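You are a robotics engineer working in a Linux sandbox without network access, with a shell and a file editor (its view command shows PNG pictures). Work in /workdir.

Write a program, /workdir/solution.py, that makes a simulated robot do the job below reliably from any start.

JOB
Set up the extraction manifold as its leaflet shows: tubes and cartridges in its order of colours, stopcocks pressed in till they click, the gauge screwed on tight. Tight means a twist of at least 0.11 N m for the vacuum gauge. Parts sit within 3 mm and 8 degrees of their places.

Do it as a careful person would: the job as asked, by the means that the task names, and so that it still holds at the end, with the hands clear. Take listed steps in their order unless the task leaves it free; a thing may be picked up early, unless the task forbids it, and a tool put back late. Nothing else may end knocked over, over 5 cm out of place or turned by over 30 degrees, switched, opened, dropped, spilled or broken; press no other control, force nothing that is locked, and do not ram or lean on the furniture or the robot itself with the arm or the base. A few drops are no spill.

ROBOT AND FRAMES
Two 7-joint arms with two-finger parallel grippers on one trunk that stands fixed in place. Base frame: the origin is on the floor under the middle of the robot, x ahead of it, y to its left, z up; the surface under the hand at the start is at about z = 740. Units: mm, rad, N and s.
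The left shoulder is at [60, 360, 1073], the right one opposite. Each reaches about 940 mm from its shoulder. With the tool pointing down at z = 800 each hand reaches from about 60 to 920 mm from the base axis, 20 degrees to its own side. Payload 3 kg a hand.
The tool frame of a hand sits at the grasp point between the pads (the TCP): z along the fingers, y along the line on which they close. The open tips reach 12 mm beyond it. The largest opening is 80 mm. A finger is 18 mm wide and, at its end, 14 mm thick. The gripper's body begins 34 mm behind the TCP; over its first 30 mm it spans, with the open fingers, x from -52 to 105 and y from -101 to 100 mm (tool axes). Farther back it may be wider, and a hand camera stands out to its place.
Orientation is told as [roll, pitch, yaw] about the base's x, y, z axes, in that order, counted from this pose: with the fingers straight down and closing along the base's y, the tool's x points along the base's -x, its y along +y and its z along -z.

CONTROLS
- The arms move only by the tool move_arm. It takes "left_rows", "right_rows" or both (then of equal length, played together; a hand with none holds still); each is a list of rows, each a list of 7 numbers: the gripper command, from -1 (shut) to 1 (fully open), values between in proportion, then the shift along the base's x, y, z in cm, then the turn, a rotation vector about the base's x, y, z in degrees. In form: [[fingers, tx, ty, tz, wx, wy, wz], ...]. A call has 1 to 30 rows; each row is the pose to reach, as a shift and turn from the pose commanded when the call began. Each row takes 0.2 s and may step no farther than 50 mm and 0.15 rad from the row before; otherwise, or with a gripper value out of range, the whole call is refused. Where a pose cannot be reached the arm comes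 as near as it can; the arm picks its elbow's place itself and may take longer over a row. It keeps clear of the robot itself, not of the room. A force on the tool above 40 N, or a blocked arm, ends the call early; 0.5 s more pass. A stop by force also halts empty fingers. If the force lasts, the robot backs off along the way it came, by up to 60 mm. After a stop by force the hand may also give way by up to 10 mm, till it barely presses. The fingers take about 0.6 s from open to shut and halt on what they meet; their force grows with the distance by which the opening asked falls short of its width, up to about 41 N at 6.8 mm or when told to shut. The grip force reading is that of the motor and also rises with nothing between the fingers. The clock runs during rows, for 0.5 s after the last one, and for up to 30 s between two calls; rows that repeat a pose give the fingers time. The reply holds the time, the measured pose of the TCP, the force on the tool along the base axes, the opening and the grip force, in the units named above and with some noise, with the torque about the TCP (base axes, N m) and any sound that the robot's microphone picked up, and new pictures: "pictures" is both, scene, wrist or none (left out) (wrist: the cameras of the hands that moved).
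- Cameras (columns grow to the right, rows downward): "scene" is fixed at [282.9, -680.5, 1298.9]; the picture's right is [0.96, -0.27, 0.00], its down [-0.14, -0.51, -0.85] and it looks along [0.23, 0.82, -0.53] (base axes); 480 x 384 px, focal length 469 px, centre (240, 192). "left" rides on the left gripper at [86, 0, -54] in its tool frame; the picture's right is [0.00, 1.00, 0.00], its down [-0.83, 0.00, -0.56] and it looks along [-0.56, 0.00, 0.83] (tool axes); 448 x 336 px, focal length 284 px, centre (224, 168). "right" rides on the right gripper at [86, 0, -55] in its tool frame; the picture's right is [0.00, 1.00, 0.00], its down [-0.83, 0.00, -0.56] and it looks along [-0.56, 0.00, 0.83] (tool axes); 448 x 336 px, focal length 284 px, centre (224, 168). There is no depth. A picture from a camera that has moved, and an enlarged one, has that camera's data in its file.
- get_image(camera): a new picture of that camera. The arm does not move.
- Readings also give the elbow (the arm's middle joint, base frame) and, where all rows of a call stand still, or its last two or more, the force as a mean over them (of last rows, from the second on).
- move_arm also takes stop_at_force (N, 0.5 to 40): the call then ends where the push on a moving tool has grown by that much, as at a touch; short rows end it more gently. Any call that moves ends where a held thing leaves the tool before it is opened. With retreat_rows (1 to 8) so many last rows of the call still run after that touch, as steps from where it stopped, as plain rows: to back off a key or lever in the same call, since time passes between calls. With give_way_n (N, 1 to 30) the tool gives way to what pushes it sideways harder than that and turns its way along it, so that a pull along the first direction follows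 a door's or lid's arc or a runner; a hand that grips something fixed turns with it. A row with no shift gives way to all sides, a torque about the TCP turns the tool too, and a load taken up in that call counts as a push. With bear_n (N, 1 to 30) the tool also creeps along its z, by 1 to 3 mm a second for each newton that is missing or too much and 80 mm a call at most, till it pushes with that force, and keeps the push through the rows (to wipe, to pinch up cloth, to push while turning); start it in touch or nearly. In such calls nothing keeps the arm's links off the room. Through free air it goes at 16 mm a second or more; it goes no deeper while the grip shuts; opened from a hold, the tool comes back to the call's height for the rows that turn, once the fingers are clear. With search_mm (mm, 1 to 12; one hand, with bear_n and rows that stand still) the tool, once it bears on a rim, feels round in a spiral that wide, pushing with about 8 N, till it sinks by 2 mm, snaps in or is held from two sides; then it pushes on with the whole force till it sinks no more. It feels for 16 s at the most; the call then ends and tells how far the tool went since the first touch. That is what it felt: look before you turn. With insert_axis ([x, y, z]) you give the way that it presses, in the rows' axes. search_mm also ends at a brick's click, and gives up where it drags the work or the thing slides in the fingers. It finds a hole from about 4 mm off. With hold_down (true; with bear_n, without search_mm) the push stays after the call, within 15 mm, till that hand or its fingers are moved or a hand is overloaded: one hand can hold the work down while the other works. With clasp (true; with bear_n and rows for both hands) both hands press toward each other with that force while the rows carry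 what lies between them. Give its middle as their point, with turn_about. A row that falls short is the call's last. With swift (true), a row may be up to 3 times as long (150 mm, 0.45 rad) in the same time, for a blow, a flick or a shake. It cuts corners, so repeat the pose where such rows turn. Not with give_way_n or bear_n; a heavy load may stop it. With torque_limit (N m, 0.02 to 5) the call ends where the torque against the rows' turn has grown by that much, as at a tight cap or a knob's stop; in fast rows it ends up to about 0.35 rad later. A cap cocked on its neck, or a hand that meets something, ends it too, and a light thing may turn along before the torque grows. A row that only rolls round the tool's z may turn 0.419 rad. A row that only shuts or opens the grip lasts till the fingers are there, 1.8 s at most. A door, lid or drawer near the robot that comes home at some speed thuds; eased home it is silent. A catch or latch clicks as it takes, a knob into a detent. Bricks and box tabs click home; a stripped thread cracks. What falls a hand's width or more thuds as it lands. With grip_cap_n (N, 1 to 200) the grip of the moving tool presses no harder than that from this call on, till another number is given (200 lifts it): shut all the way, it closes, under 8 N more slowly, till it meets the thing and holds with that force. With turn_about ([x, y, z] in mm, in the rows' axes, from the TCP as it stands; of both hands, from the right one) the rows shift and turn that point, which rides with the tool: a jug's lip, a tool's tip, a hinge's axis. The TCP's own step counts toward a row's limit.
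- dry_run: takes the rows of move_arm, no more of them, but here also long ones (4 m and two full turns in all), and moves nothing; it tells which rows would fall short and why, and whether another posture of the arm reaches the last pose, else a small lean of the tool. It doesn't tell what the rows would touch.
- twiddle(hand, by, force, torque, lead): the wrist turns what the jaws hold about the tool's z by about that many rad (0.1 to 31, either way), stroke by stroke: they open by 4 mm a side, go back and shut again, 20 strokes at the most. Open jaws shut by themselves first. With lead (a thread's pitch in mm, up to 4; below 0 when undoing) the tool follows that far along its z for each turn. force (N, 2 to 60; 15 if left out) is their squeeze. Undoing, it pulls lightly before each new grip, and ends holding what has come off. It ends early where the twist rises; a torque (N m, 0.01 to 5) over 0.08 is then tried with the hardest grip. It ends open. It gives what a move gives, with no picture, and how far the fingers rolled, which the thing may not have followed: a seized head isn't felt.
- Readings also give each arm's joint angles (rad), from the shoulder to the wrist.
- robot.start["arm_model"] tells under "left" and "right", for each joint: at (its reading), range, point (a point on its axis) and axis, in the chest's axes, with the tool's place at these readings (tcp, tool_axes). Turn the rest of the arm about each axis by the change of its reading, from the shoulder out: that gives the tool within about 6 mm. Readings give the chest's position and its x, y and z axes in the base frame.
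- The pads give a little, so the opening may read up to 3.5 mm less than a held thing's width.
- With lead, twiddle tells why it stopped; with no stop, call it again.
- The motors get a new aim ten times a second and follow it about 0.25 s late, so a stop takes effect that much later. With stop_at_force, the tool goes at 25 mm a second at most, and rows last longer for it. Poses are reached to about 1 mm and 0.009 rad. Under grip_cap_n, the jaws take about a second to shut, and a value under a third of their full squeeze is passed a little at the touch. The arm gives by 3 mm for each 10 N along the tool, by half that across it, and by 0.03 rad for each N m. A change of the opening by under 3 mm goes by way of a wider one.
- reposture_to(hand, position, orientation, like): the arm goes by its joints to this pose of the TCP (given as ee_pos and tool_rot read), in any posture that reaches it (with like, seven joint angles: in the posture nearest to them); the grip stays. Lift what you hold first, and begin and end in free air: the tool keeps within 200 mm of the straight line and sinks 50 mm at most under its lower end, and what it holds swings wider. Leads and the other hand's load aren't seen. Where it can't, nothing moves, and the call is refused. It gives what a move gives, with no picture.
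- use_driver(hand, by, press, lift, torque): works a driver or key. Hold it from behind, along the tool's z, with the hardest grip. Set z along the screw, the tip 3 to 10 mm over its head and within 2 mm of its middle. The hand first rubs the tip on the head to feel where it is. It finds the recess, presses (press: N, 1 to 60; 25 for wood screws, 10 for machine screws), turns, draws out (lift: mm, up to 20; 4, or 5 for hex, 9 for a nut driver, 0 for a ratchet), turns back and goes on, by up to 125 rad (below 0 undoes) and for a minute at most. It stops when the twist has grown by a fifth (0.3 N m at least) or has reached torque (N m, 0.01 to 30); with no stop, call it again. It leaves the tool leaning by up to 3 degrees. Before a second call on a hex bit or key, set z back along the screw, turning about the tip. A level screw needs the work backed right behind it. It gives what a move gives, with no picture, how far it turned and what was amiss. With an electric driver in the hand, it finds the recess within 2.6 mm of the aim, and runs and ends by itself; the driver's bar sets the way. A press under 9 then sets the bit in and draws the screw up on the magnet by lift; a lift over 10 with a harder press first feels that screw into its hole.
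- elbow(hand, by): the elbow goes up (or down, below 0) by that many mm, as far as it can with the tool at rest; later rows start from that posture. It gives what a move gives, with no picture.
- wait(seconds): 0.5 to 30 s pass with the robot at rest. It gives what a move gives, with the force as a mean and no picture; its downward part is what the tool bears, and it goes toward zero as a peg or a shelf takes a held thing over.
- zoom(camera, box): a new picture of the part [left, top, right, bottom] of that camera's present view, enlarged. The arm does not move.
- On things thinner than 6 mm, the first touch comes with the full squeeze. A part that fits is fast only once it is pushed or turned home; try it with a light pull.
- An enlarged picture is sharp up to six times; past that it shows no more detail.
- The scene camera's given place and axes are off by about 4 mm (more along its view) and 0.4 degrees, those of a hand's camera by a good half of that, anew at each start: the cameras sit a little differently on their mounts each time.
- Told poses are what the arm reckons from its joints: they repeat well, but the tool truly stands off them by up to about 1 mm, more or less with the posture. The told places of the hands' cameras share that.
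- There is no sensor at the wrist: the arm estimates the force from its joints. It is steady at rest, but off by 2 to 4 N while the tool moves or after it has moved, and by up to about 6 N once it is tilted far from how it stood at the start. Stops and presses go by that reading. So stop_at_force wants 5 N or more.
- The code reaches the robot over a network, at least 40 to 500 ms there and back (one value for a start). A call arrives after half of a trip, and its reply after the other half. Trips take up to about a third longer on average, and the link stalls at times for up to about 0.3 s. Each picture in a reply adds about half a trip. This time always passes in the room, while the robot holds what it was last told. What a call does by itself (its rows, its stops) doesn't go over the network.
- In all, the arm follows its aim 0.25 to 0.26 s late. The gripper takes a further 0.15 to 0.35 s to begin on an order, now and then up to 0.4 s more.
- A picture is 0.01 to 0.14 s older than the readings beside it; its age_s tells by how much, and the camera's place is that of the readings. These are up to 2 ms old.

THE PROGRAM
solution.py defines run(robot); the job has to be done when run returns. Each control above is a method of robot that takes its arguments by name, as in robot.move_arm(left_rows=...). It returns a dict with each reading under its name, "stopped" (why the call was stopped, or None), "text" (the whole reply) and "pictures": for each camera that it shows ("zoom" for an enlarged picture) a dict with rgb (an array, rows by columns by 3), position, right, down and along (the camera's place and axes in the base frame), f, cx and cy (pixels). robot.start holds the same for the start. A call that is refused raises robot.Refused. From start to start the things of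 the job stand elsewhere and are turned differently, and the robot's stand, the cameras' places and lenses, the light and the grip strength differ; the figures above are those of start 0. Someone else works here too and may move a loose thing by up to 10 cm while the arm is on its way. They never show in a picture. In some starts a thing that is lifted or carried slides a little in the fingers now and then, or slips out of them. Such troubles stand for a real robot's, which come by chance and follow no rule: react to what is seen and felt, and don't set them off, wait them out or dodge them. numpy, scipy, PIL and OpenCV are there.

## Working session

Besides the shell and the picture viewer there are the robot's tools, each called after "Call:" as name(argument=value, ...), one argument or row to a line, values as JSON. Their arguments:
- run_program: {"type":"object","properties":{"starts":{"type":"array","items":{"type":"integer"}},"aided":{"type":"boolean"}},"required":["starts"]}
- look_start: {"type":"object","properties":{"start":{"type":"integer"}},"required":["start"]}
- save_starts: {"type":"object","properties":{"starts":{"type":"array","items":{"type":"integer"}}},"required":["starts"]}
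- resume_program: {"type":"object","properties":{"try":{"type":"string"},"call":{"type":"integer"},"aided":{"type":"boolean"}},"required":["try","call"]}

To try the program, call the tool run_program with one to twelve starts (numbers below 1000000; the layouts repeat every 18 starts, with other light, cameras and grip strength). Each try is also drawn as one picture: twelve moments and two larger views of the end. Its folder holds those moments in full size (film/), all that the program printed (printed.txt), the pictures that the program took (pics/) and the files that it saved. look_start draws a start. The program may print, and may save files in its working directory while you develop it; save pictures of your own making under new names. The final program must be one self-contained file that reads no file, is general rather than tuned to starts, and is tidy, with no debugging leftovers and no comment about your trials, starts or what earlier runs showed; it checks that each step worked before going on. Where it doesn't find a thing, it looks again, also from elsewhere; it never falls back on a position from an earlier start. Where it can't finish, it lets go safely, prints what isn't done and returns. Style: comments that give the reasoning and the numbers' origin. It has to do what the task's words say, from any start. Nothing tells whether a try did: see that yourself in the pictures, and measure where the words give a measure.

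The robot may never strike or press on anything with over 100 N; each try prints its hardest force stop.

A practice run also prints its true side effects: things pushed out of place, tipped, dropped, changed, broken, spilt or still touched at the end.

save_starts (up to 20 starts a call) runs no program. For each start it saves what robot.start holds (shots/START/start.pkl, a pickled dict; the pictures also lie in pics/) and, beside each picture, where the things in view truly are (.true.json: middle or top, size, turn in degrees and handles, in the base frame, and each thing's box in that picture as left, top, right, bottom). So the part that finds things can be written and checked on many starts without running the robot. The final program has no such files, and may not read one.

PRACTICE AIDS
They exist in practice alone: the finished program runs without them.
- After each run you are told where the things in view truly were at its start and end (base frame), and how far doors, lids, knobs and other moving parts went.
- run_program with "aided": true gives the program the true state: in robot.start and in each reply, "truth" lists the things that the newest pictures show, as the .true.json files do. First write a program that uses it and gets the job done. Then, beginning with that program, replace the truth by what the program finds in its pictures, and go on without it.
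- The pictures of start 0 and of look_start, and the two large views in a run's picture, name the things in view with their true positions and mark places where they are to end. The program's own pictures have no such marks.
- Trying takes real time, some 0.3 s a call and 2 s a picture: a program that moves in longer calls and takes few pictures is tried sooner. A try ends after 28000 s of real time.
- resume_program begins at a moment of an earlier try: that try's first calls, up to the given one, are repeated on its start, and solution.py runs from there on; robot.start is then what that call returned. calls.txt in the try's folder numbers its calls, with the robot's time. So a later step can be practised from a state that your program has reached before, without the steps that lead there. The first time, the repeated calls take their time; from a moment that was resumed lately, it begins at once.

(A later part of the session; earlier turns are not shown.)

```bash
cd /workdir && cat src/a_geometry.py src/b_fitting.py
```

```text
import itertools
import re

import cv2
import numpy as np
from scipy.ndimage import maximum_filter1d
from scipy.spatial.transform import Rotation

# --------------------------------------------------------------------------------------------------
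# Geometry. A pose is a 4 x 4 matrix; lengths are in mm, angles in degrees unless a name says rad.
# --------------------------------------------------------------------------------------------------

X, Y, Z = np.eye(3)
DOWN = np.diag([-1.0, 1.0, -1.0])       # the tool's axes when roll, pitch and yaw read zero


def unit(v):
    v = np.asarray(v, float)
    return v / np.maximum(np.linalg.norm(v, axis=-1, keepdims=True), 1e-12)


def about(axis, degrees):
    return Rotation.from_rotvec(unit(axis) * np.radians(degrees)).as_matrix()


def rotvec(R):
    return Rotation.from_matrix(R).as_rotvec()


def pose(p=(0, 0, 0), R=None):
    T = np.eye(4)
    T[:3, 3] = p
    if R is not None:
        T[:3, :3] = R
    return T


def inverse(T):
    return pose(-T[:3, :3].T @ T[:3, 3], T[:3, :3].T)


def carry(T, points):
    return np.asarray(points, float) @ T[:3, :3].T + T[:3, 3]


def shifted(T, shift):
    return pose(T[:3, 3] + shift, T[:3, :3])


def apart(A, B):
    """How far two poses are from each other, in mm; a degree counts as 2 mm."""
    turn = np.degrees(np.linalg.norm(rotvec(A[:3, :3] @ B[:3, :3].T)))
    return max(np.linalg.norm(A[:3, 3] - B[:3, 3]), 2 * turn)


def axes(z, x):
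    """Right-handed axes with this z, and with x as near to the given one as can be."""
    z = unit(z)
    y = unit(np.cross(z, x))
    return np.column_stack([np.cross(y, z), y, z])


def heading(v):
    return np.degrees(np.arctan2(v[1], v[0]))


def angle(a, b):
    return np.degrees(np.arccos(np.clip(unit(a) @ unit(b), -1, 1)))


def wrapped(degrees, period=360):
    return (degrees + period / 2) % period - period / 2


class Solid:
    """A box, or (if round) a cylinder along its own z."""

    def __init__(self, T, half, round_=False):
        self.T, self.half, self.round = T, np.asarray(half, float), round_

    def at(self, T):
        return Solid(T @ self.T, self.half, self.round)

    def distance(self, points):
        """Signed distance of the points from the surface."""
        q = np.abs((points - self.T[:3, 3]) @ self.T[:3, :3])
        if self.round:
            d = np.stack([np.hypot(q[..., 0], q[..., 1]) - self.half[0], q[..., 2] - self.half[2]], -1)
        else:
            d = q - self.half
        return np.sqrt((np.maximum(d, 0) ** 2).sum(-1)) + np.minimum(d.max(-1), 0)

    def grown(self, margin):
        return Solid(self.T, np.maximum(self.half + margin, 0.01), self.round)

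    def span(self, starts, ways):
        """At which multiples of their ways lines enter and leave the solid; a miss leaves first."""
        o, d = (starts - self.T[:3, 3]) @ self.T[:3, :3], ways @ self.T[:3, :3]
        d = np.where(np.abs(d) < 1e-6, 1e-6, d)
        a, b = (-self.half - o) / d, (self.half - o) / d
        enter, leave = np.minimum(a, b).max(-1), np.maximum(a, b).min(-1)
        if self.round:
            dd, od, oo = ((u[..., :2] * v[..., :2]).sum(-1) for u, v in ((d, d), (o, d), (o, o)))
            root = np.sqrt(np.maximum(od ** 2 - dd * (oo - self.half[0] ** 2), 0))
            enter, leave = np.maximum(enter, (-od - root) / dd), np.minimum(leave, (-od + root) / dd)
        return enter, leave

    def hides(self, eye, points):
        enter, leave = self.span(eye, points - eye)
        return (enter < leave) & (enter < 1) & (leave > 0)

    def skin(self, step):
        """Points on the surface, at most `step` apart."""
        ticks = [np.linspace(-h, h, int(np.ceil(2 * h / step)) + 1) for h in self.half]
        if self.round:
            r = self.half[0]
            t = np.linspace(0, 2 * np.pi, max(8, int(np.ceil(2 * np.pi * r / step))), endpoint=False)
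            points = [(r * np.cos(a), r * np.sin(a), z) for a in t for z in ticks[2]]
            points += [(0, 0, -self.half[2]), (0, 0, self.half[2])]
        else:
            points = np.array(list(itertools.product(*ticks)))
            points = points[(np.abs(points) > self.half - 1e-6).any(1)]
        return carry(self.T, points)


def box(x, y, z):
    """The box that spans these three ranges."""
    spans = np.array([x, y, z], float)
    return Solid(pose(spans.mean(1)), np.abs(spans[:, 1] - spans[:, 0]) / 2)


def rod(start, end, radius):
    start, end = np.asarray(start, float), np.asarray(end, float)
    way = unit(end - start)
    R = axes(way, X if abs(way[0]) < 0.9 else Y)
    return Solid(pose((start + end) / 2, R), (radius, radius, np.linalg.norm(end - start) / 2), True)


def riding(poses, points):
    """The same points carried by each of the poses: poses by points by 3."""
    return points @ poses[:, :3, :3].transpose(0, 2, 1) + poses[:, None, :3, 3]


class Relief:
    """How high the solids stand over each square mm of the table.

    The hand comes down on things from straight above, so whatever is over the relief is also free
    all the way up.
    """
    CORNER, SIZE = np.array([0, -1000]), np.array([1200, 2000])

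    def __init__(self, solids, floor):
        self.heights = np.full(self.SIZE, floor, np.float32)
        for solid in solids:
            corners = carry(solid.T, solid.half * list(itertools.product((-1, 1), repeat=3)))
            (x0, y0), (x1, y1) = self.cells(corners.min(0)), self.cells(corners.max(0)) + 1
            grid = np.moveaxis(np.mgrid[x0:x1, y0:y1, :1], 0, -1)[:, :, 0] + (*self.CORNER + 0.5, 0)
            enter, leave = solid.span(grid, Z)
            patch = self.heights[x0:x1, y0:y1]
            np.maximum(patch, np.where(enter < leave, leave, floor), out=patch)

    def cells(self, points):
        return np.clip((points[..., :2] - self.CORNER).astype(int), 0, self.SIZE - 1)

    def under(self, points):
        cells = self.cells(points)
        return self.heights[cells[..., 0], cells[..., 1]]

    def rise(self, poses, points):
        """How far each pose would have to rise for the points that ride on it to be clear."""
        poses = np.reshape(poses, (-1, 4, 4))
        lots = (riding(poses[k:k + 200], points) for k in range(0, len(poses), 200))
        return np.concatenate([np.zeros(0)] + [(self.under(lot) - lot[..., 2]).max(1) for lot in lots])

# --------------------------------------------------------------------------------------------------
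# Pictures, and fitting a shape's outline to them
# --------------------------------------------------------------------------------------------------

# What changes across an edge, as weights on (brightness, red against green, yellow against blue)
# for the inner side against the outer one. ANY takes a change of whatever kind.
BRIGHT, DARK, ANY = (1, 0, 0), (-1, 0, 0), (0, 0, 0)


def sample(image, pixels):
    """The image at these (column, row) places; pixel centres lie at halves."""
    if not pixels.size:
        return np.zeros(pixels.shape[:-1] + image.shape[2:], image.dtype)
    where = np.ascontiguousarray(np.clip(pixels, -9, 1e4).reshape(-1, pixels.shape[-2], 2) - 0.5, np.float32)
    values = cv2.remap(image, where, None, cv2.INTER_LINEAR, borderMode=cv2.BORDER_REPLICATE)
    return values.reshape(pixels.shape[:-1] + image.shape[2:])


def tones(rgb):
    """Brightness and two colour differences of white-balanced pixels (white is 1).

    The differences are divided by the brightness, so that shade does not change them; the 0.15
    keeps the grain of dark pixels from counting as colour.
    """
    r, g, b = np.moveaxis(rgb, -1, 0)
    light = (r + g + b) / 3
    return np.stack([light, (r - g) / (light + 0.15), ((r + g) / 2 - b) / (light + 0.15)], -1)


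def contrast(fall, change):
    """How strongly these falls of the tones show the expected change."""
    fall = fall * np.float32((1.0, 0.8, 0.8))           # the colour differences are the grainier
    return np.where(change.any(-1), (fall * np.float32(change)).sum(-1), np.sqrt((fall * fall).sum(-1)))


class View:
    """A picture with its camera's pose (axes: right, down, along), less what the fingers cover."""

    def __init__(self, picture, camera, white, covers=()):
        self.rgb, self.camera, self.eye = picture['rgb'], camera, camera[:3, 3]
        self.f, self.centre = picture['f'], np.array([picture['cx'], picture['cy']])
        self.tones = tones(cv2.GaussianBlur(self.rgb.astype(np.float32), (0, 0), 0.8) / np.float32(white))
        self.clear = np.zeros(self.rgb.shape[:2], np.uint8)
        self.clear[4:-4, 4:-4] = 1
        for solid in covers:
            corners = np.clip(self.pixels(solid.skin(1000)), -2e4, 2e4).astype(np.int32)
            cv2.fillConvexPoly(self.clear, cv2.convexHull(corners), 0)

    def depth(self, points):
        return (points - self.eye) @ self.camera[:3, 2]

    def pixels(self, points):
        q = (np.asarray(points, float) - self.eye) @ self.camera[:3, :3]
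        return self.centre + self.f * q[..., :2] / np.maximum(q[..., 2:], 1e-3)

    def point(self, pixels, height):
        """Where the pixels' lines of sight come down to that height."""
        sight = (np.asarray(pixels) - self.centre) / self.f @ self.camera[:3, :2].T + self.camera[:3, 2]
        return self.eye + sight * (height - self.eye[2]) / np.minimum(sight[..., 2:], -1e-3)

    def shows(self, points, screens=()):
        """Which points are in the picture, and hidden neither by the fingers nor by the screens."""
        points = np.asarray(points, float)
        seen = sample(self.clear, self.pixels(points)) > 0
        for solid in screens:
            if seen.any():
                seen[seen] = ~solid.hides(self.eye, points[seen])
        return seen

    def at(self, points):
        return sample(self.tones, self.pixels(points))

    def across(self, points, tangents, inward):
        """The directions in the picture along edges, and across them from the inside out."""
        start = self.pixels(points)
        along = unit(self.pixels(points + 0.1 * tangents) - start)
        normal = along[:, ::-1] * (1, -1)
        side = (normal * (self.pixels(points + 0.1 * inward) - start)).sum(1, keepdims=True)
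        return along, np.where(side > 0, -normal, normal)


class Shape:
    """A thing's solids, and those of its edges that show well in a picture."""

    def __init__(self):
        self.solids, self.marks, self.boxes, self.barrels = [], [], [], []

    def line(self, start, end, inward, change, face=(0, 0, 0), step=2.0):
        """A straight edge; if it lies on a face, that face's normal tells from where it is seen."""
        start, end = np.asarray(start, float), np.asarray(end, float)
        n = max(3, int(np.linalg.norm(end - start) / step))
        for t in (np.arange(n) + 0.5) / n:
            self.marks.append([start + t * (end - start), unit(end - start), inward, change, face])

    def polygon(self, corners, change, face=Z, step=2.0):
        """The sides of a convex patch on a face."""
        corners = np.asarray(corners, float)
        for start, end in zip(corners, np.roll(corners, -1, 0)):
            inward = unit(np.cross(face, end - start))
            self.line(start, end, inward * np.sign(inward @ (corners.mean(0) - start)), change, face, step)

    def circle(self, centre, radius, change, count=24):
        """A circle on a face that looks along z."""
        for t in np.arange(count) * 2 * np.pi / count:
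            out = np.array([np.cos(t), np.sin(t), 0])
            self.marks.append([centre + radius * out, np.cross(Z, out), -out, change, Z])

    def band(self, z, radius, inward, change, count=32):
        """The border of a band of colour round a barrel; `inward` is +1 if the band lies above it."""
        for t in np.arange(count) * 2 * np.pi / count:
            out = np.array([np.cos(t), np.sin(t), 0])
            self.marks.append([z * Z + radius * out, np.cross(Z, out), inward * Z, change, out])

    def block(self, solid, change, bevel=0.0, step=2.0):
        self.solids.append(solid)
        self.boxes.append((solid, change, bevel, step))

    def barrel(self, low, high, radius, change, ends=(True, True), step=1.5):
        """A cylinder along z; `ends` tells whether its low and its high rim belong to its outline."""
        self.solids.append(rod(low * Z, high * Z, radius))
        self.barrels.append((low, high, radius, change, ends, step))

    def outline(self, eye):
        """Points, tangents, inward directions and changes of the edges that are seen from the eye."""
        parts = []

        def add(points, tangents, inward, change):
            parts.append(np.stack(np.broadcast_arrays(points, tangents, inward, np.array(change, float)), 1))

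        if self.marks:
            marks = np.array(self.marks, float)
            facing = (unit(eye - marks[:, 0]) * marks[:, 4]).sum(1)
            parts.append(marks[(facing > 0.25) | ~marks[:, 4].any(1), :4])
        for solid, change, bevel, step in self.boxes:
            R, half, e = solid.T[:3, :3], solid.half, carry(inverse(solid.T), eye)
            for k, s, t in itertools.product(range(3), (-1, 1), (-1, 1)):
                i, j = (k + 1) % 3, (k + 2) % 3
                if (s * e[i] > half[i]) != (t * e[j] > half[j]):        # one face shows, one does not
                    along, corner = np.eye(3)[k], np.zeros(3)
                    corner[i], corner[j] = s * (half[i] - bevel), t * (half[j] - bevel)
                    out = unit(np.cross(along, e - corner))
                    out *= np.sign(out @ corner)
                    reach = half[k] - bevel - 0.5
                    ticks = np.linspace(-reach, reach, max(3, int(2 * reach / step)))[:, None]
                    add(carry(solid.T, corner + bevel * out + ticks * along), R @ along, -R @ out, change)
        for low, high, radius, change, ends, step in self.barrels:
            off = np.hypot(eye[0], eye[1])
            if off > 1.2 * radius:
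                ticks = np.linspace(low + 0.7, high - 0.7, max(3, int((high - low) / step)))[:, None]
                for side in (-1, 1):
                    t = np.arctan2(eye[1], eye[0]) + side * np.arccos(radius / off)
                    out = np.array([np.cos(t), np.sin(t), 0])
                    add(radius * out + ticks * Z, Z, -out, change)
            t = np.linspace(0, 2 * np.pi, max(12, int(2 * np.pi * radius / step * 1.3)), endpoint=False)
            out = np.column_stack([np.cos(t), np.sin(t), 0 * t])
            for z, sign, used in ((low, -1, ends[0]), (high, 1, ends[1])):
                rim = radius * out + z * Z
                sight = unit(eye - rim)
                wall = (sight * out).sum(1)
                keep = ((wall > 0) != (sign * sight[:, 2] > 0)) & (np.abs(wall) > 0.12) & used
                add(rim[keep], np.cross(Z, out[keep]), -out[keep] - sign * Z, change)
        edges = np.concatenate(parts)
        for solid in self.solids:
            edges = edges[~solid.grown(-0.35).hides(eye, edges[:, 0])]      # shrunk, to spare its own outline
        return edges


class Trace:
    """The steps in a picture that lie across a shape's edges, within `reach` mm of each edge point."""

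    def __init__(self, shape, T, view, reach, screens=()):
        edges = shape.outline(carry(inverse(T), view.eye))
        edges = edges[view.shows(carry(T, edges[:, 0]), screens)]
        self.view, self.local = view, edges[:, 0]
        if not len(edges):
            return
        points, R = carry(T, self.local), T[:3, :3]
        self.start, self.scale = view.pixels(points), view.depth(points) / view.f       # mm a pixel
        along, self.normal = view.across(points, edges[:, 1] @ R.T, edges[:, 2] @ R.T)
        half = int(np.clip(reach / np.median(self.scale), 3, 70)) + 2
        steps = np.arange(-half, half + 1.0)
        ray = self.start[:, None] + steps[:, None] * self.normal[:, None]
        profile = sum(sample(view.tones, ray + k * along[:, None]) for k in (-2, -1, 0, 1, 2)) / 5
        strength = contrast(profile[:, :-2] - profile[:, 2:], edges[:, None, 3])
        before, here, after = strength[:, :-2], strength[:, 1:-1], strength[:, 2:]
        bend = np.minimum(before - 2 * here + after, -1e-6)
        self.offset = (steps[2:-2] + np.clip((before - after) / (2 * bend), -0.5, 0.5)) * self.scale[:, None]
        # A step of a twentieth of white counts half: grain stays well below it.
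        self.weight = np.where((here >= before) & (here > after) & (here > 0),
                               here ** 2 / (here ** 2 + 0.05 ** 2), 0)

    def moved(self, points):
        """How far these places of the edge points lie from where they were traced, across the edge."""
        return ((self.view.pixels(points) - self.start) * self.normal).sum(-1) * self.scale

    def pull(self, moved, width):
        """For each point, how far off the likeliest step is, and how much it counts."""
        gap = self.offset - moved[:, None]
        width = np.maximum(width, 0.7 * self.scale)[:, None]
        w = self.weight * np.exp(-0.5 * (gap / width) ** 2)
        total = w.sum(1)
        return (w * gap).sum(1) / (total + 1e-9), total / (total + 0.3), w.max(1)


def nudged(T, step, pivot):
    """The pose shifted by step[:3] and turned about the pivot by the rotation vector step[3:] (deg)."""
    R = Rotation.from_rotvec(np.radians(step[3:])).as_matrix()
    return pose(pivot + R @ (T[:3, 3] - pivot) + step[:3], R @ T[:3, :3])


def fit(shape, guess, views, reach, spread, basis=np.eye(3), screens=(), pivot=(0, 0, 0), rounds=3):
    """The pose near the guess at which the shape's edges lie on steps in the pictures.

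    `spread` tells how far the guess may be off along and about the columns of `basis`, turning about
    the shape's point `pivot`. Each edge point is drawn to the steps near it, and "near" shrinks from
    `reach` to a fifth of a mm. Returns the pose and the share of edge points that found a step.
    """
    frame_ = np.kron(np.eye(2), basis) * np.asarray(spread, float)
    pivot = carry(guess, pivot)
    T, state, share = guess, np.zeros(6), 0.0
    for round_ in range(rounds):
        near = max(reach / 2.5 ** round_, 0.6)
        traces = [t for t in (Trace(shape, T, v, near, screens) for v in views) if len(t.local)]
        if sum(len(t.local) for t in traces) < 8:
            return T, 0.0
        for width in np.geomspace(near / 2, max(near / 8, 0.2), 7):
            probes = [nudged(guess, frame_ @ (state + 1e-3 * e), pivot) for e in np.eye(6)]
            normal, drive, found = np.eye(6), -state, []
            for trace in traces:
                moved = trace.moved(carry(T, trace.local))
                slope = np.array([trace.moved(carry(P, trace.local)) - moved for P in probes]).T / 1e-3
                gap, weight, best = trace.pull(moved, width)
                # Neighbouring points share their errors, so each counts as if it were 0.5 mm off.
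                weight = weight / (0.5 ** 2 + trace.scale ** 2)
                normal, drive = normal + (slope.T * weight) @ slope, drive + slope.T @ (weight * gap)
                found.append(best)
            state = state + np.linalg.solve(normal, drive)
            T = nudged(guess, frame_ @ state, pivot)
        share = float(np.concatenate(found).mean())
    return T, share


def search(shape, guesses, views, span, step):
    """Each guess, shifted to its best place on a level grid, as (score, pose) and the best first.

    The score, up to 1, tells how many of the shape's edge points have the right change of tone
    between one step inside and one step outside of them.
    """
    ticks = [np.arange(-(s // step), s // step + 1) * step for s in np.broadcast_to(span, 2)]
    shifts = np.stack(np.meshgrid(*ticks, [0]), -1).reshape(-1, 3)

    def scores(T, places, most):
        total, seen = np.zeros(len(places)), np.full(len(places), 1e-9)
        for view in views:
            edges = shape.outline(carry(inverse(T), view.eye))
            if not len(edges):
                continue
            edges = edges[np.linspace(0, len(edges) - 1, most).astype(int)]
            points = carry(T, edges[:, 0])
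            normal = view.across(points, edges[:, 1] @ T[:3, :3].T, edges[:, 2] @ T[:3, :3].T)[1]
            normal *= np.maximum(0.8 * step * view.f / view.depth(points), 1.2)[:, None]
            pixels = view.pixels(places[:, None] + points)
            fall = contrast(sample(view.tones, pixels - normal) - sample(view.tones, pixels + normal), edges[:, 3])
            clear = sample(view.clear, pixels)
            total += (clear * fall / (np.abs(fall) + 0.1)).mean(1)
            seen += clear.mean(1)
        return total / np.maximum(seen, 0.8)

    found = []
    for T in guesses:
        # A first pass with few edge points leaves only the promising places for the full count.
        places = shifts[np.argsort(-scores(T, shifts, 40))[:150]] if len(shifts) > 300 else shifts
        score = scores(T, places, 160)
        found.append((score.max(), shifted(T, places[score.argmax()])))
    return sorted(found, key=lambda hit: -hit[0])
```

```bash
cd /workdir && cat src/c_things.py src/d_arm.py sim.py build.sh ed.py
```

```text
# --------------------------------------------------------------------------------------------------
# The kit's parts, as measured in enlarged pictures. Each stands upright on its own origin; the long
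# ones lie along y, with the tank's front toward -x and its valve toward -y.
# --------------------------------------------------------------------------------------------------

TABLE = 740.0                           # as told
TRAY_DEPTH, RIM_HEIGHT = 6.0, 3.0       # the tray's floor over the table, and its rim over the floor
TANK_TOP, WALL = 133.0, 40.5            # its height, and x of the middle of its long walls
PLUG, LID_TOP = 7.0, 19.3               # how deep the lid goes into the tank, and where its ports begin
PLACES = (69.0, 29.0, -29.0, -69.0)     # y of the carrier's holes and the lid's ports, left to right
# The floors of the holes on the tray: in the rack that holds the tubes, and in the empty block before it.
RACK_PLACES = np.array([(60.0, y - 261, 0) for y in (63, 21, -21, -63)])
BLOCK_PLACES = RACK_PLACES + (-95, 0, 0)
COLOURS = {'red': (0, 1, 0), 'yellow': (0, 0, 1), 'green': (0, -1, 0), 'blue': (0, 0, -1)}     # as changes


def rectangle(x, y, z):
    return [(x[0], y[0], z), (x[1], y[0], z), (x[1], y[1], z), (x[0], y[1], z)]


def make_tray():
    """The tray with its three racks; the origin is on its floor where the tank stands."""
    shape = Shape()
    x, y = (-205, 115), (-358, 342)
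    shape.polygon(rectangle(x, y, RIM_HEIGHT / 2), DARK, step=12)
    shape.solids.append(box(x, y, (-TRAY_DEPTH, 0)))
    for k, inward in ((0, 5), (1, -5)):
        shape.solids.append(box((x[k], x[k] + inward), y, (0, RIM_HEIGHT)))
        shape.solids.append(box(x, (y[k], y[k] + inward), (0, RIM_HEIGHT)))
    for middle, half_x, half_y, top in ((60, 16, 79, 26), (-35, 16, 79, 30), (-125, 10, 73, 11)):
        shape.block(box((middle - half_x, middle + half_x), (-261 - half_y, -261 + half_y), (0, top)), BRIGHT, 1, 6)
    for x, y, _ in BLOCK_PLACES:
        shape.circle(np.array([x, y, 30]), 8.7, DARK, 10)
    return shape


def make_tank():
    shape = Shape()
    glass = (0.5, -3, 0)                # a little lighter and greener than what lies behind it; faint, so tripled
    shape.boxes.append((box((-44, 44), (-98, 98), (2.5, TANK_TOP)), glass, 1.5, 3))
    for x, y in itertools.product((-30, 30), (-80, 80)):
        shape.circle(np.array([x, y, 2.5]), 8, DARK, 16)
    shape.block(box((-11, 11), (-156, -130), (48, 71.5)), COLOURS['yellow'], 1.5)
    return shape


# Glass hides nothing, so the tank's bulk is kept apart from its shape: body, valve, pipe and spout.
TANK_BULK = [box((-44, 44), (-98, 98), (0, TANK_TOP)), box((-11, 11), (-156, -130), (48, 71.5)),
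             rod((0, -143, 70), (0, -143, 82), 5), rod((0, -130, 60), (0, -98, 60), 6),
             rod((0, -143, 60), (38, -143, 60), 5)]


# The finished manifold adds the lid, and over it the row of stopcocks and cartridges.
MANIFOLD_BULK = [*TANK_BULK, box((-44, 44), (-98, 98), (0, 146)), box((-17, 11), (-80, 80), (0, 238))]


def make_lid():
    shape = Shape()
    shape.block(box((-44, 44), (-98, 98), (PLUG, LID_TOP)), BRIGHT, 1, 4)
    shape.solids += [box((-37, 37), (-91, 91), (0, PLUG)), box((-21, 21), (-7, 7), (LID_TOP, 43))]
    return shape


def make_carrier():
    shape = Shape()
    shape.block(box((-20, 20), (-88, 88), (50, 56)), BRIGHT, 1, 4)
    shape.block(box((-34, 34), (-88, 88), (0, 3.4)), BRIGHT, 0.5, 4)
    shape.solids += [box((-7, 7), (-7, 7), (3.4, 112))]
    for y in PLACES:
        shape.circle(np.array([0, y, 56]), 8.9, DARK, 20)
    return shape


def make_gauge():
    shape = Shape()
    shape.solids += [rod(11 * Z, 32 * Z, 20), rod(0 * Z, 11 * Z, 9)]
    shape.circle(32 * Z, 17.5, BRIGHT, 48)
    return shape


def make_tube(colour):
    shape = Shape()
    shape.barrel(54, 97.9, 8.1, COLOURS[colour], (True, False))
    shape.band(97.9, 8.1, -1, COLOURS[colour], 48)
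    shape.barrel(97.9, 100, 8, ANY, (False, True), 1)
    shape.barrel(0.7, 54, 8, ANY, (True, False), 3)         # clear glass, which shows faintly
    return shape


def make_stopcock():
    """The origin is at the shoulder over the tip, and the handle points along x."""
    shape = Shape()
    shape.barrel(0, 25, 7, COLOURS['yellow'], step=1)
    shape.barrel(-8.8, 0, 2.2, COLOURS['yellow'], (True, False), 1)
    shape.block(box((5, 16.8), (-2.3, 2.3), (3.1, 9.9)), (-0.3, -1, -0.3), 0.5, 0.6)
    return shape


def make_cartridge(colour):
    """The origin is at the shoulder over the tip."""
    shape = Shape()
    shape.barrel(18, 60, 7.8, COLOURS[colour], (False, False))
    shape.band(18, 7.8, 1, COLOURS[colour])
    shape.band(60, 7.8, -1, COLOURS[colour])
    shape.barrel(0, 18, 7.75, ANY, (True, False), 1.2)
    shape.barrel(64, 66, 10.5, ANY)
    shape.barrel(-9.8, 0, 2.2, ANY, (True, False), 0.8)
    shape.solids.append(rod(60 * Z, 64 * Z, 7.75))
    return shape


def on_board(u, v):
    """A point of the leaflet, u to the right of its middle and v up its 30 degree slope."""
    u, v = np.broadcast_arrays(u, v)
    return np.stack([0.5 * v, -u, 3 + 0.866 * v], -1)


# Where the leaflet's third picture draws the tubes, from the left to the valve, and a bare patch of its paper.
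DRAWN_TUBES = [on_board(u + np.tile((-1, 0, 1), 3), v + np.repeat((-3, 0, 3), 3))
               for u, v in ((23.5, 240), (35, 238), (52, 234), (63.5, 231))]
BARE_PAPER = on_board(np.linspace(10, 80, 8), 184)


def make_leaflet():
    """The origin is on the table under the middle of the board's foot. It is known by its dark prints."""
    shape, face = Shape(), np.array([-0.866, 0, 0.5])
    tank = np.array([(-192, 200), (-192, 236), (-180, 248), (-125, 235), (-125, 199), (-137, 187.5)])
    for corners in (tank, tank + (100.5, 0), tank + (201, 0), [(-195, 277), (124, 277), (124, 296), (-195, 296)],
                    [(8, 15), (147, 15), (147, 77), (8, 77)],
                    [(-138, 27), (-138, 58), (-128, 66), (-78, 57), (-78, 27), (-88, 17)]):
        shape.polygon(on_board(*np.transpose(corners)), DARK, face, 8)
    shape.solids.append(Solid(pose(on_board(0, 151) - 4 * face, axes(on_board(0, 1) - 3 * Z, face)), (3, 212, 153)))
    shape.solids.append(box((20, 160), (-150, 150), (0, 30)))       # its foot plate
    return shape


TRAY, TANK, LID, CARRIER, GAUGE, STOPCOCK, LEAFLET = (
    make_tray(), make_tank(), make_lid(), make_carrier(), make_gauge(), make_stopcock(), make_leaflet())
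TUBES = {colour: make_tube(colour) for colour in COLOURS}
CARTRIDGES = {colour: make_cartridge(colour) for colour in COLOURS}


# How each colour leans on the two colour differences of `tones`.
HUES = {'red': unit((1, 0.5)), 'yellow': unit((0.3, 1)), 'green': unit((-1, 0.15)), 'blue': unit((-0.3, -1)),
        'teal': unit((-1, -0.55))}


def hue(tone, name):
    """How strongly these tones have that colour; nothing if they are over 25 degrees off it."""
    along = tone[..., 1:] @ HUES[name]
    return np.where(along > 0.9 * np.linalg.norm(tone[..., 1:], axis=-1), along, 0)


def colour_order(patches):
    """The colours that four patches of tones show, or None unless each of the four is there once.

    Labels measure 0.3 to 0.9 and greys under 0.1.
    """
    amounts = np.array([[hue(patch, name).mean() for name in COLOURS] for patch in patches])
    names = [list(COLOURS)[k] for k in amounts.argmax(1)]
    return names if len(set(names)) == 4 and amounts.max(1).min() > 0.1 else None


def spots(view, kind, height, screens):
    """Places at about this height that have the colour of a cartridge's label or of a stopcock."""
    tone = view.tones.copy()
    scale = np.linalg.norm(view.point(view.centre, height) - view.eye) / view.f         # mm a pixel
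    if kind == 'stopcock':
        # Its teal handle is small and its beige body pale, so both are taken against their surroundings.
        small = cv2.resize(np.clip(128 + 255 * tone, 0, 255).astype(np.uint8), None, fx=scale / 4, fy=scale / 4)
        tone -= (cv2.resize(cv2.medianBlur(small, 17), tone.shape[1::-1]) - np.float32(128)) / 255
        beige = hue(tone, 'yellow')
        amount, least = 2 * hue(tone, 'teal') + np.where(beige < 0.3, beige, 0), 0.06
    else:
        amount, least = hue(tone, kind), 0.2
    amount = cv2.GaussianBlur((amount * view.clear).astype(np.float32), (0, 0), 5 / scale)
    peaks = (amount > least) & (amount >= cv2.dilate(amount, np.ones((int(22 / scale) | 1,) * 2)))
    pixels = np.argwhere(peaks)[np.argsort(-amount[peaks]), ::-1] + 0.5
    points = view.point(pixels, height)
    return points[view.shows(points, screens)]


# --------------------------------------------------------------------------------------------------
# An arm: its hand's bulk, its reach, its moves and its camera
# --------------------------------------------------------------------------------------------------

# The hand camera in the tool frame, as told; its axes are right, down and along.
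MOUNT = pose((86, 0, -54.5), axes((-0.5625, 0, 0.8268), Y))
POSTURE = np.array([0.3, 0.0, 0.0, 2.0, 0.0, 1.2, 0.0])        # elbow up, all joints far from their ends


def fingers(gap):
    """Pad, slanted shank and root of both fingers, in the tool frame."""
    solids = []
    for side in (-1, 1):
        for x, inner, outer, z in ((9, 0, 15, (-5.5, 12.2)), (10, 7, 21, (-15, -5.5)), (10.5, 10, 26.5, (-34, -15))):
            solids.append(box((-x, x), (side * (gap / 2 + inner), side * (gap / 2 + outer)), z))
    return solids


def finger_skin(gap):
    """Points on both fingers. The shank slants out from 16 to 26.5 mm and is set back behind the pad."""
    points = []
    for z in (12.2, 9, 6, 3, 0, -3, -5.5, -6, -9, -12, -15, -19, -23, -28, -34):
        half, inner, outer = (9, 0, 15) if z >= -5.5 else (10.5, 7, np.interp(-z, (5.5, 23), (16, 26.5)))
        grid = np.stack(np.meshgrid(np.linspace(-half, half, 7), np.linspace(inner, outer, 6) + gap / 2, z), -1)
        points += [grid.reshape(-1, 3)] if z > 12 else [grid[[0, -1]].reshape(-1, 3), grid[:, [0, -1]].reshape(-1, 3)]
    points = np.concatenate(points)
    return np.concatenate([points, points * (1, -1, 1)])


def finger_edges(gap):
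    """Those edges of the dark finger ends that the hand's own camera sees."""
    shape = Shape()
    for side in (-1, 1):
        y = side * (gap / 2 + np.array([2.0, 2.5, 7.5, 8.4, 9.0, 9.72]))
        shape.line((8.75, y[5], -5), (8.75, y[5], 7), -side * Y, DARK, step=0.6)
        shape.line((7.3, y[1], 11.09), (7.3, y[4], 11.09), -Z, DARK, step=0.5)
        shape.line((-8.75, y[0], -5.4), (-8.75, y[2], -5.4), Z, DARK, step=0.5)
        shape.line((-7.5, y[3], -5.4), (7.5, y[3], -5.4), -side * Y, DARK, step=1)
    return shape


# The rest of the hand, measured in pictures that one hand took of the other: its body, the box at its
# side, the camera and its stalk, then the flange, the guiding grip and the wrist.
HAND = np.concatenate([solid.skin(step) for solid, step in (
    (box((-19, 19), (-102, 102), (-60, -34)), 9), (box((-32, 32), (-104, 104), (-112, -60)), 13),
    (box((-53, -30), (-18, 18), (-82, -44)), 9), (Solid(pose((95.5, 0, -66.5), MOUNT[:3, :3]), (12.5, 14, 12.5)), 9),
    (rod((30, 0, -95), (85, 0, -72), 8), 10), (rod((0, 0, -110), (0, 0, -170), 46), 18),
    (rod((0, 0, -135), (-66, 66, -135), 26), 18), (rod((0, 0, -170), (0, 0, -280), 62), 22))])


class Trouble(Exception):
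    """A step did not go as planned."""


class Arm:
    def __init__(self, robot, name):
        self.robot, self.name, self.side = robot, name, 1 if name == 'left' else -1
        model = robot.start['arm_model'][name]
        chest = pose(robot.start['chest position'], np.transpose(robot.start['chest axes']))
        self.model_joints, self.limits = np.array(model['at']), np.array(model['range'])
        self.pivots, self.hinges = carry(chest, model['point']), np.array(model['axis']) @ chest[:3, :3].T
        self.model_tool = chest @ pose(model['tcp'], np.transpose(model['tool_axes']))
        self.length = self.stretch(POSTURE + np.outer(np.linspace(-2, 0, 41), np.eye(7)[3])).max()
        self.mount, self.white = MOUNT, np.full(3, 210.0)
        self.lens = robot.start['pictures'][name]
        self.opening = 80.0
        self.load, self.grip = None, None       # what the hand holds, and that thing's pose in the tool frame
        self.source = None                      # that thing's pose when it was taken
        self.balked = []                        # tool poses that the arm has failed to get to
        self.clicks = 0                         # stopcocks heard to snap in, less those heard to pop loose
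        self.note(robot.start)

    def note(self, reply):
        """Takes in the robot's reply."""
        self.reply = reply
        turn = Rotation.from_euler('xyz', reply[self.name + '_tool_rot']).as_matrix()
        self.tool = pose(reply[self.name + '_ee_pos'], turn @ DOWN)
        self.joints = np.array(reply[self.name + '_joint angles'])
        self.gap = reply[self.name + '_finger_gap']
        self.listen(reply)
        if self.load:
            self.load.T = self.tool @ self.grip
            if self.gap < 3 or 'left the tool' in (reply['stopped'] or ''):         # the thinnest hold reads 6
                thing, self.load = self.load, None
                thing.lose()
                raise Trouble(f'the {thing.name} slipped out of the fingers')

    def listen(self, reply):
        sounds = re.findall(r'\w+', ' '.join(re.findall(r'^heard.*', reply['text'], re.MULTILINE)))
        self.clicks += sounds.count('snap') - sounds.count('pop')
        return reply

    def kinematics(self, joints):
        """Tool poses, Jacobians and the joints' places for rows of joint angles."""
        T = np.tile(np.eye(4), (len(joints), 1, 1))
        hinges, pivots = [], []
        for k in range(7):
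            hinges.append(T[:, :3, :3] @ self.hinges[k])
            pivots.append(T[:, :3, :3] @ self.pivots[k] + T[:, :3, 3])
            step = np.tile(np.eye(4), (len(joints), 1, 1))
            step[:, :3, :3] = Rotation.from_rotvec(
                np.outer(joints[:, k] - self.model_joints[k], self.hinges[k])).as_matrix()
            step[:, :3, 3] = self.pivots[k] - step[:, :3, :3] @ self.pivots[k]
            T = T @ step
        T = T @ self.model_tool
        hinges, pivots = np.stack(hinges, 2), np.stack(pivots, 2)
        return T, np.concatenate([np.cross(hinges, T[:, :3, 3:] - pivots, axis=1), 300 * hinges], 1), pivots

    def stretch(self, joints):
        """How far the wrist is from the shoulder."""
        pivots = self.kinematics(joints)[2]
        return np.linalg.norm(pivots[:, :, 5] - pivots[:, :, 1], axis=1)

    def solve(self, goals, seed=POSTURE):
        """Joint angles for these tool poses, and how far each set stays from the joints' ends (rad).

        Damped least squares, with a radian counted as 300 mm. The last joint turns freely and is
        brought into its range at the end. The stretched arm is an end too, 150 mm short of it
        counting as a radian. Where a pose is out of reach the margin is negative.
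        """
        goals = np.asarray(goals)
        joints = np.broadcast_to(seed, (len(goals), 7)).copy()
        low, high = self.limits[:6].T
        for k in range(40):
            T, J, _ = self.kinematics(joints)
            turn = Rotation.from_matrix(goals[:, :3, :3] @ T[:, :3, :3].transpose(0, 2, 1)).as_rotvec()
            miss = np.concatenate([goals[:, :3, 3] - T[:, :3, 3], 300 * turn], 1)
            ease = np.zeros_like(joints)
            if k < 30:
                ease[:, :6] = (np.maximum(low + 0.5 - joints[:, :6], 0) - np.maximum(joints[:, :6] - high + 0.5, 0)) / 2
                ease[:, 2] -= 0.1 * joints[:, 2]
            rest = miss - np.einsum('nij,nj->ni', J, ease)
            push = np.linalg.solve(J @ J.transpose(0, 2, 1) + 20.0 ** 2 * np.eye(6), rest[..., None])
            step = ease + (J.transpose(0, 2, 1) @ push)[..., 0]
            joints += step / np.maximum(np.abs(step[:, :6]).max(1, keepdims=True) / 0.3, 1)
            joints[:, :6] = np.clip(joints[:, :6], low, high)
        middle = self.limits[6].mean()
        joints[:, 6] = middle + wrapped(joints[:, 6] - middle, 2 * np.pi)
        margin = np.minimum(joints - self.limits[:, 0], self.limits[:, 1] - joints).min(1)
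        margin = np.minimum(margin, (self.length - self.stretch(joints)) / 150)
        return joints, np.where(np.linalg.norm(miss, axis=1) < 1, margin, -1.0)

    def forearm(self, joints):
        """Points along the underside of the forearm, which is 65 mm in radius, for rows of joint angles."""
        pivots = self.kinematics(joints)[2]
        shares = np.linspace(0, 1, 8)[:, None, None]
        middle = pivots[:, None, None, :, 5] * (1 - shares) + pivots[:, None, None, :, 3] * shares
        return (middle + 65 * unit([-Z, X - Z, -X - Z, Y - Z, -Y - Z, X, Y, -X, -Y])).reshape(len(joints), -1, 3)

    def rows(self, poses):
        """Rows to these poses, counted from where the tool stands."""
        return [[self.opening / 40 - 1, *(T[:3, 3] - self.tool[:3, 3]) / 10,
                 *np.degrees(rotvec(T[:3, :3] @ self.tool[:3, :3].T))] for T in poses]

    def move(self, *goals, step=45.0, opening=None, hold=0, **options):
        """Straight moves through the goals. Returns why the arm was stopped, or None."""
        if opening is not None:
            self.opening = float(min(opening, 80))
        poses, last = [], self.tool
        for goal in goals:
            shift, turn = goal[:3, 3] - last[:3, 3], rotvec(goal[:3, :3] @ last[:3, :3].T)
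            count = int(max(np.linalg.norm(shift) / step, np.linalg.norm(turn) / 0.135)) + 1
            poses += [nudged(last, np.r_[shift, np.degrees(turn)] * k / count, last[:3, 3])
                      for k in range(1, count + 1)]
            last = goal
        poses += [last] * hold
        # 23 rows turn by less than half a turn, which keeps the rotation vectors unambiguous.
        for k in range(0, len(poses), 23):
            self.note(self.robot.move_arm(**{self.name + '_rows': self.rows(poses[k:k + 23])}, **options))
            if self.reply['stopped']:
                return self.reply['stopped']
        return None

    def swing(self, goal, joints):
        """Goes by the joints, in free air."""
        turn = Rotation.from_matrix(goal[:3, :3] @ DOWN).as_euler('xyz')
        self.note(self.robot.reposture_to(hand=self.name, position=goal[:3, 3].tolist(), orientation=turn.tolist(),
                                          like=joints.tolist()))

    def off(self, goal):
        return apart(self.tool, goal)

    def calibrate(self, pictures):
        """Finds how the camera truly sits on its mount from where it shows the open fingers."""
        views = [View(picture, MOUNT, np.full(3, np.percentile(picture['rgb'], 95))) for picture in pictures]
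        T, _ = fit(finger_edges(self.gap), pose(), views, 7, (3, 3, 3, 0.25, 0.25, 0.25), pivot=MOUNT[:3, 3], rounds=4)
        self.mount = inverse(T) @ MOUNT

    def view(self, picture):
        return View(picture, self.tool @ self.mount, self.white, [s.at(self.tool) for s in fingers(self.gap)])

    def picture(self):
        return self.listen(self.robot.get_image(camera=self.name))['pictures'][self.name]

    def look(self, points=None):
        """A picture from this hand, enlarged to the points if there are any."""
        if points is None:
            return self.view(self.picture())
        size = np.array(self.lens['rgb'].shape[1::-1], float)
        pixels = self.view(self.lens).pixels(points)
        half = size / 2 * np.clip((np.ptp(pixels, axis=0) / size).max(), 1 / 6, 1)      # sharp up to six times
        middle = np.clip((pixels.max(0) + pixels.min(0)) / 2, half, size - half)
        zoom = self.robot.zoom(camera=self.name, box=np.r_[middle - half, middle + half].tolist())
        return self.view(self.listen(zoom)['pictures']['zoom'])
"""Kinematic dry run of the job's planning with perfect sight. usage: sim.py layouts... (>=100: random layout)"""
import sys; sys.path.insert(0,'/workdir')
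from dev import *
import traceback
class Rob(FakeRobot):
    class Refused(Exception): pass
    def twiddle(s,**k): return None
S=type('S',(),{})
def move(self,*goals,step=45.,opening=None,hold=0,**o):
    if opening is not None: self.opening=min(opening,80); self.gap=self.opening if opening>0 else S.shut
    last=self.tool; room=S.b.room([self.load]) if 'stop_at_force' not in o else None
    for g in goals:
        S.t+=.2*(int(max(np.linalg.norm((g-last)[:3,3])/step,np.linalg.norm(rotvec(g[:3,:3]@last[:3,:3].T))/.135))+1); last=g
        j,m=self.solve([g],self.joints)
        if m[0]<0: j,m=self.solve([g]); S.notes.append(f'IK!{sys._getframe(1).f_code.co_name}{g[:3,3].round()}{g[:3,2].round(1)}' if m[0]<0 else 'ik')
        self.joints=j[0]
    S.t+=.8+.2*hold; self.tool=goals[-1]
    if self.load: self.load.T=self.tool@self.grip
Arm.move=move
def swing(self,g,j): self.tool,self.joints=g,j; S.notes.append('swing'); S.t+=3
Arm.swing=swing
_glide=Mover.glide
def glide(s,a,g,o=None):
    T=a.tool; r=_glide(s,a,g,o)
    if not r: S.notes.append(f'noroute{a.name[0]}{T[:3,3].round()}{T[:3,2].round(1)}->{g[:3,3].round()}{g[:3,2].round(1)}')
    return r
Mover.glide=glide
pass; Arm.look=lambda s,p=None:None; Hands.lower=(lambda f:lambda s,a,p,force,step:None if force==20 else f(s,a,p,force,step))(Hands.lower)
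_note=Arm.note
def note(s,r):
    if r is None: s.reply={'stopped':'rose to the torque'}
    else: _note(s,r)
Arm.note=note
Eyes.survey=lambda s:None; Eyes.measure=lambda s,t,v:True; Eyes.measure_grip=lambda s,a,b=None:True; Job.unclicked=lambda s:0
def locate(s,part,v,p):
    yaw=heading(part.T[:3,2]); c=list(s.bench.lying_poses(part,p))
    part.T=min(c,key=lambda T:np.linalg.norm(T[:3,:3]-part.T[:3,:3])); return True
Eyes.locate=locate
_plan=Hands.plan
def plan(s,thing,grasps,seat=None,arm=None,room=None):
    p=_plan(s,thing,grasps,seat,arm,room)
    if arm and p.arm:
        S.shut=p.grasp.shut[0]; stand=thing.slender and not thing.upright and seat
        if thing.kind in('tank','gauge') or p.cost>3 or (thing.slender and not thing.upright): S.notes.append(f"{'~' if seat is None else ''}{thing.kind[0] if thing.slender else thing.kind[:4]}{arm.name[0].upper()}{p.cost:.0f}")
    return p
Hands.plan=plan
_drag=Hands.drag
def drag(s,t,p):
    S.notes.append(f'DRAG{(p-S.b.home)[:2,3].round()}'); _drag(s,t,p)
Hands.drag=drag
_print=print
def print(*a,**k):
    if str(a[0]).startswith('Trouble'):
        fr=traceback.extract_tb(sys.exc_info()[2]); S.notes.append('!!'+str(a[0])[9:]+'<'+'/'.join(f.name for f in fr[1:])+'>'+str([(p.name[:3],*map(int,(p.middle-S.b.tray.T[:3,3])[:2]),round(heading(p.T[:3,2]))) for p in S.b.scattered()]).replace(' ',''))
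    else: _print(*a,**k)
def scatter(b,rnd):
    P=b.stopcocks+b.cartridges
    for p in P+[b.gauge]: p.T=None
    while True:
        q=carry(b.tray.T,(rnd.uniform(-225,-60),rnd.uniform(-350,200),0)); q[2]=b.ground(q); b.gauge.T=pose(q)
        if b.level(b.gauge.points()) and min(s.distance(b.gauge.points()).min() for s in b.room([b.gauge]).solids)>5: break
    for p in P:
        while True:
            q=carry(b.tray.T,(rnd.uniform(-235,150),rnd.uniform(-470,110),0)); q[2]=b.ground(q)
            c=list(b.lying_poses(p,q)); p.T=c[rnd.integers(len(c))]
            if min(s.distance(p.points()).min() for s in b.room([p]).solids)>3: break
for i in map(int,sys.argv[1:]):
    b,A,s=fake(i%18); t0=time.time(); job=Job(Rob(s['start'])); S.notes=[]; S.t=0
    if i>=100: scatter(b,np.random.default_rng(i))
    for x in (job,job.mover,job.eyes,job.hands): x.bench=b
    S.b=b; b.order=list(COLOURS); b.home=b.berth=b.tank.T
    try: job.do(); job.withdraw(); r='ok'
    except Trouble as e: r='FAIL '+str(e)+' '+str([(p.name,(p.middle-b.tray.T[:3,3])[:2].round(),round(heading(p.T[:3,2]))) for p in b.scattered()])
    except Exception: r=traceback.format_exc()
    print(i,b.tray.T[:2,3].round(),r,f'cpu {time.time()-t0:.0f} t {S.t:.0f}',*S.notes,flush=True)
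#!/bin/bash
# build.sh: clean program. build.sh dev [state.pkl|-] ['extra python']: with logging, optionally resuming from a saved state
cd /workdir
cat src/*.py > solution.py
if [ -n "$1" ]; then
  cat devlog.py >> solution.py
  if [ -n "$2" ] && [ "$2" != "-" ]; then echo "D.state='$(base64 -w0 $2)'" >> solution.py; fi
  if [ -n "$3" ]; then if [ -f "$3" ]; then cat "$3" >> solution.py; else echo "$3" >> solution.py; fi; fi
fi
python -c "import ast;ast.parse(open('solution.py').read())" && wc -l solution.py
def sub(f,a,b,n=1):
    f='/workdir/src/'+[x for x in __import__('os').listdir('/workdir/src') if x.startswith(f)][0] if len(f)==1 else f
    s=open(f).read(); assert s.count(a)>=1,(f,a); assert n is None or s.count(a)==n,(f,a,s.count(a)); open(f,'w').write(s.replace(a,b))
def between(f,a,b,new):
    """replace from the start of a up to (not including) b; b=None: to the end"""
    f='/workdir/src/'+[x for x in __import__('os').listdir('/workdir/src') if x.startswith(f)][0] if len(f)==1 else f
    s=open(f).read(); assert s.count(a)==1,(f,a,s.count(a)); i=s.index(a); j=len(s) if b is None else s.index(b,i+len(a)); open(f,'w').write(s[:i]+new+s[j:])
```

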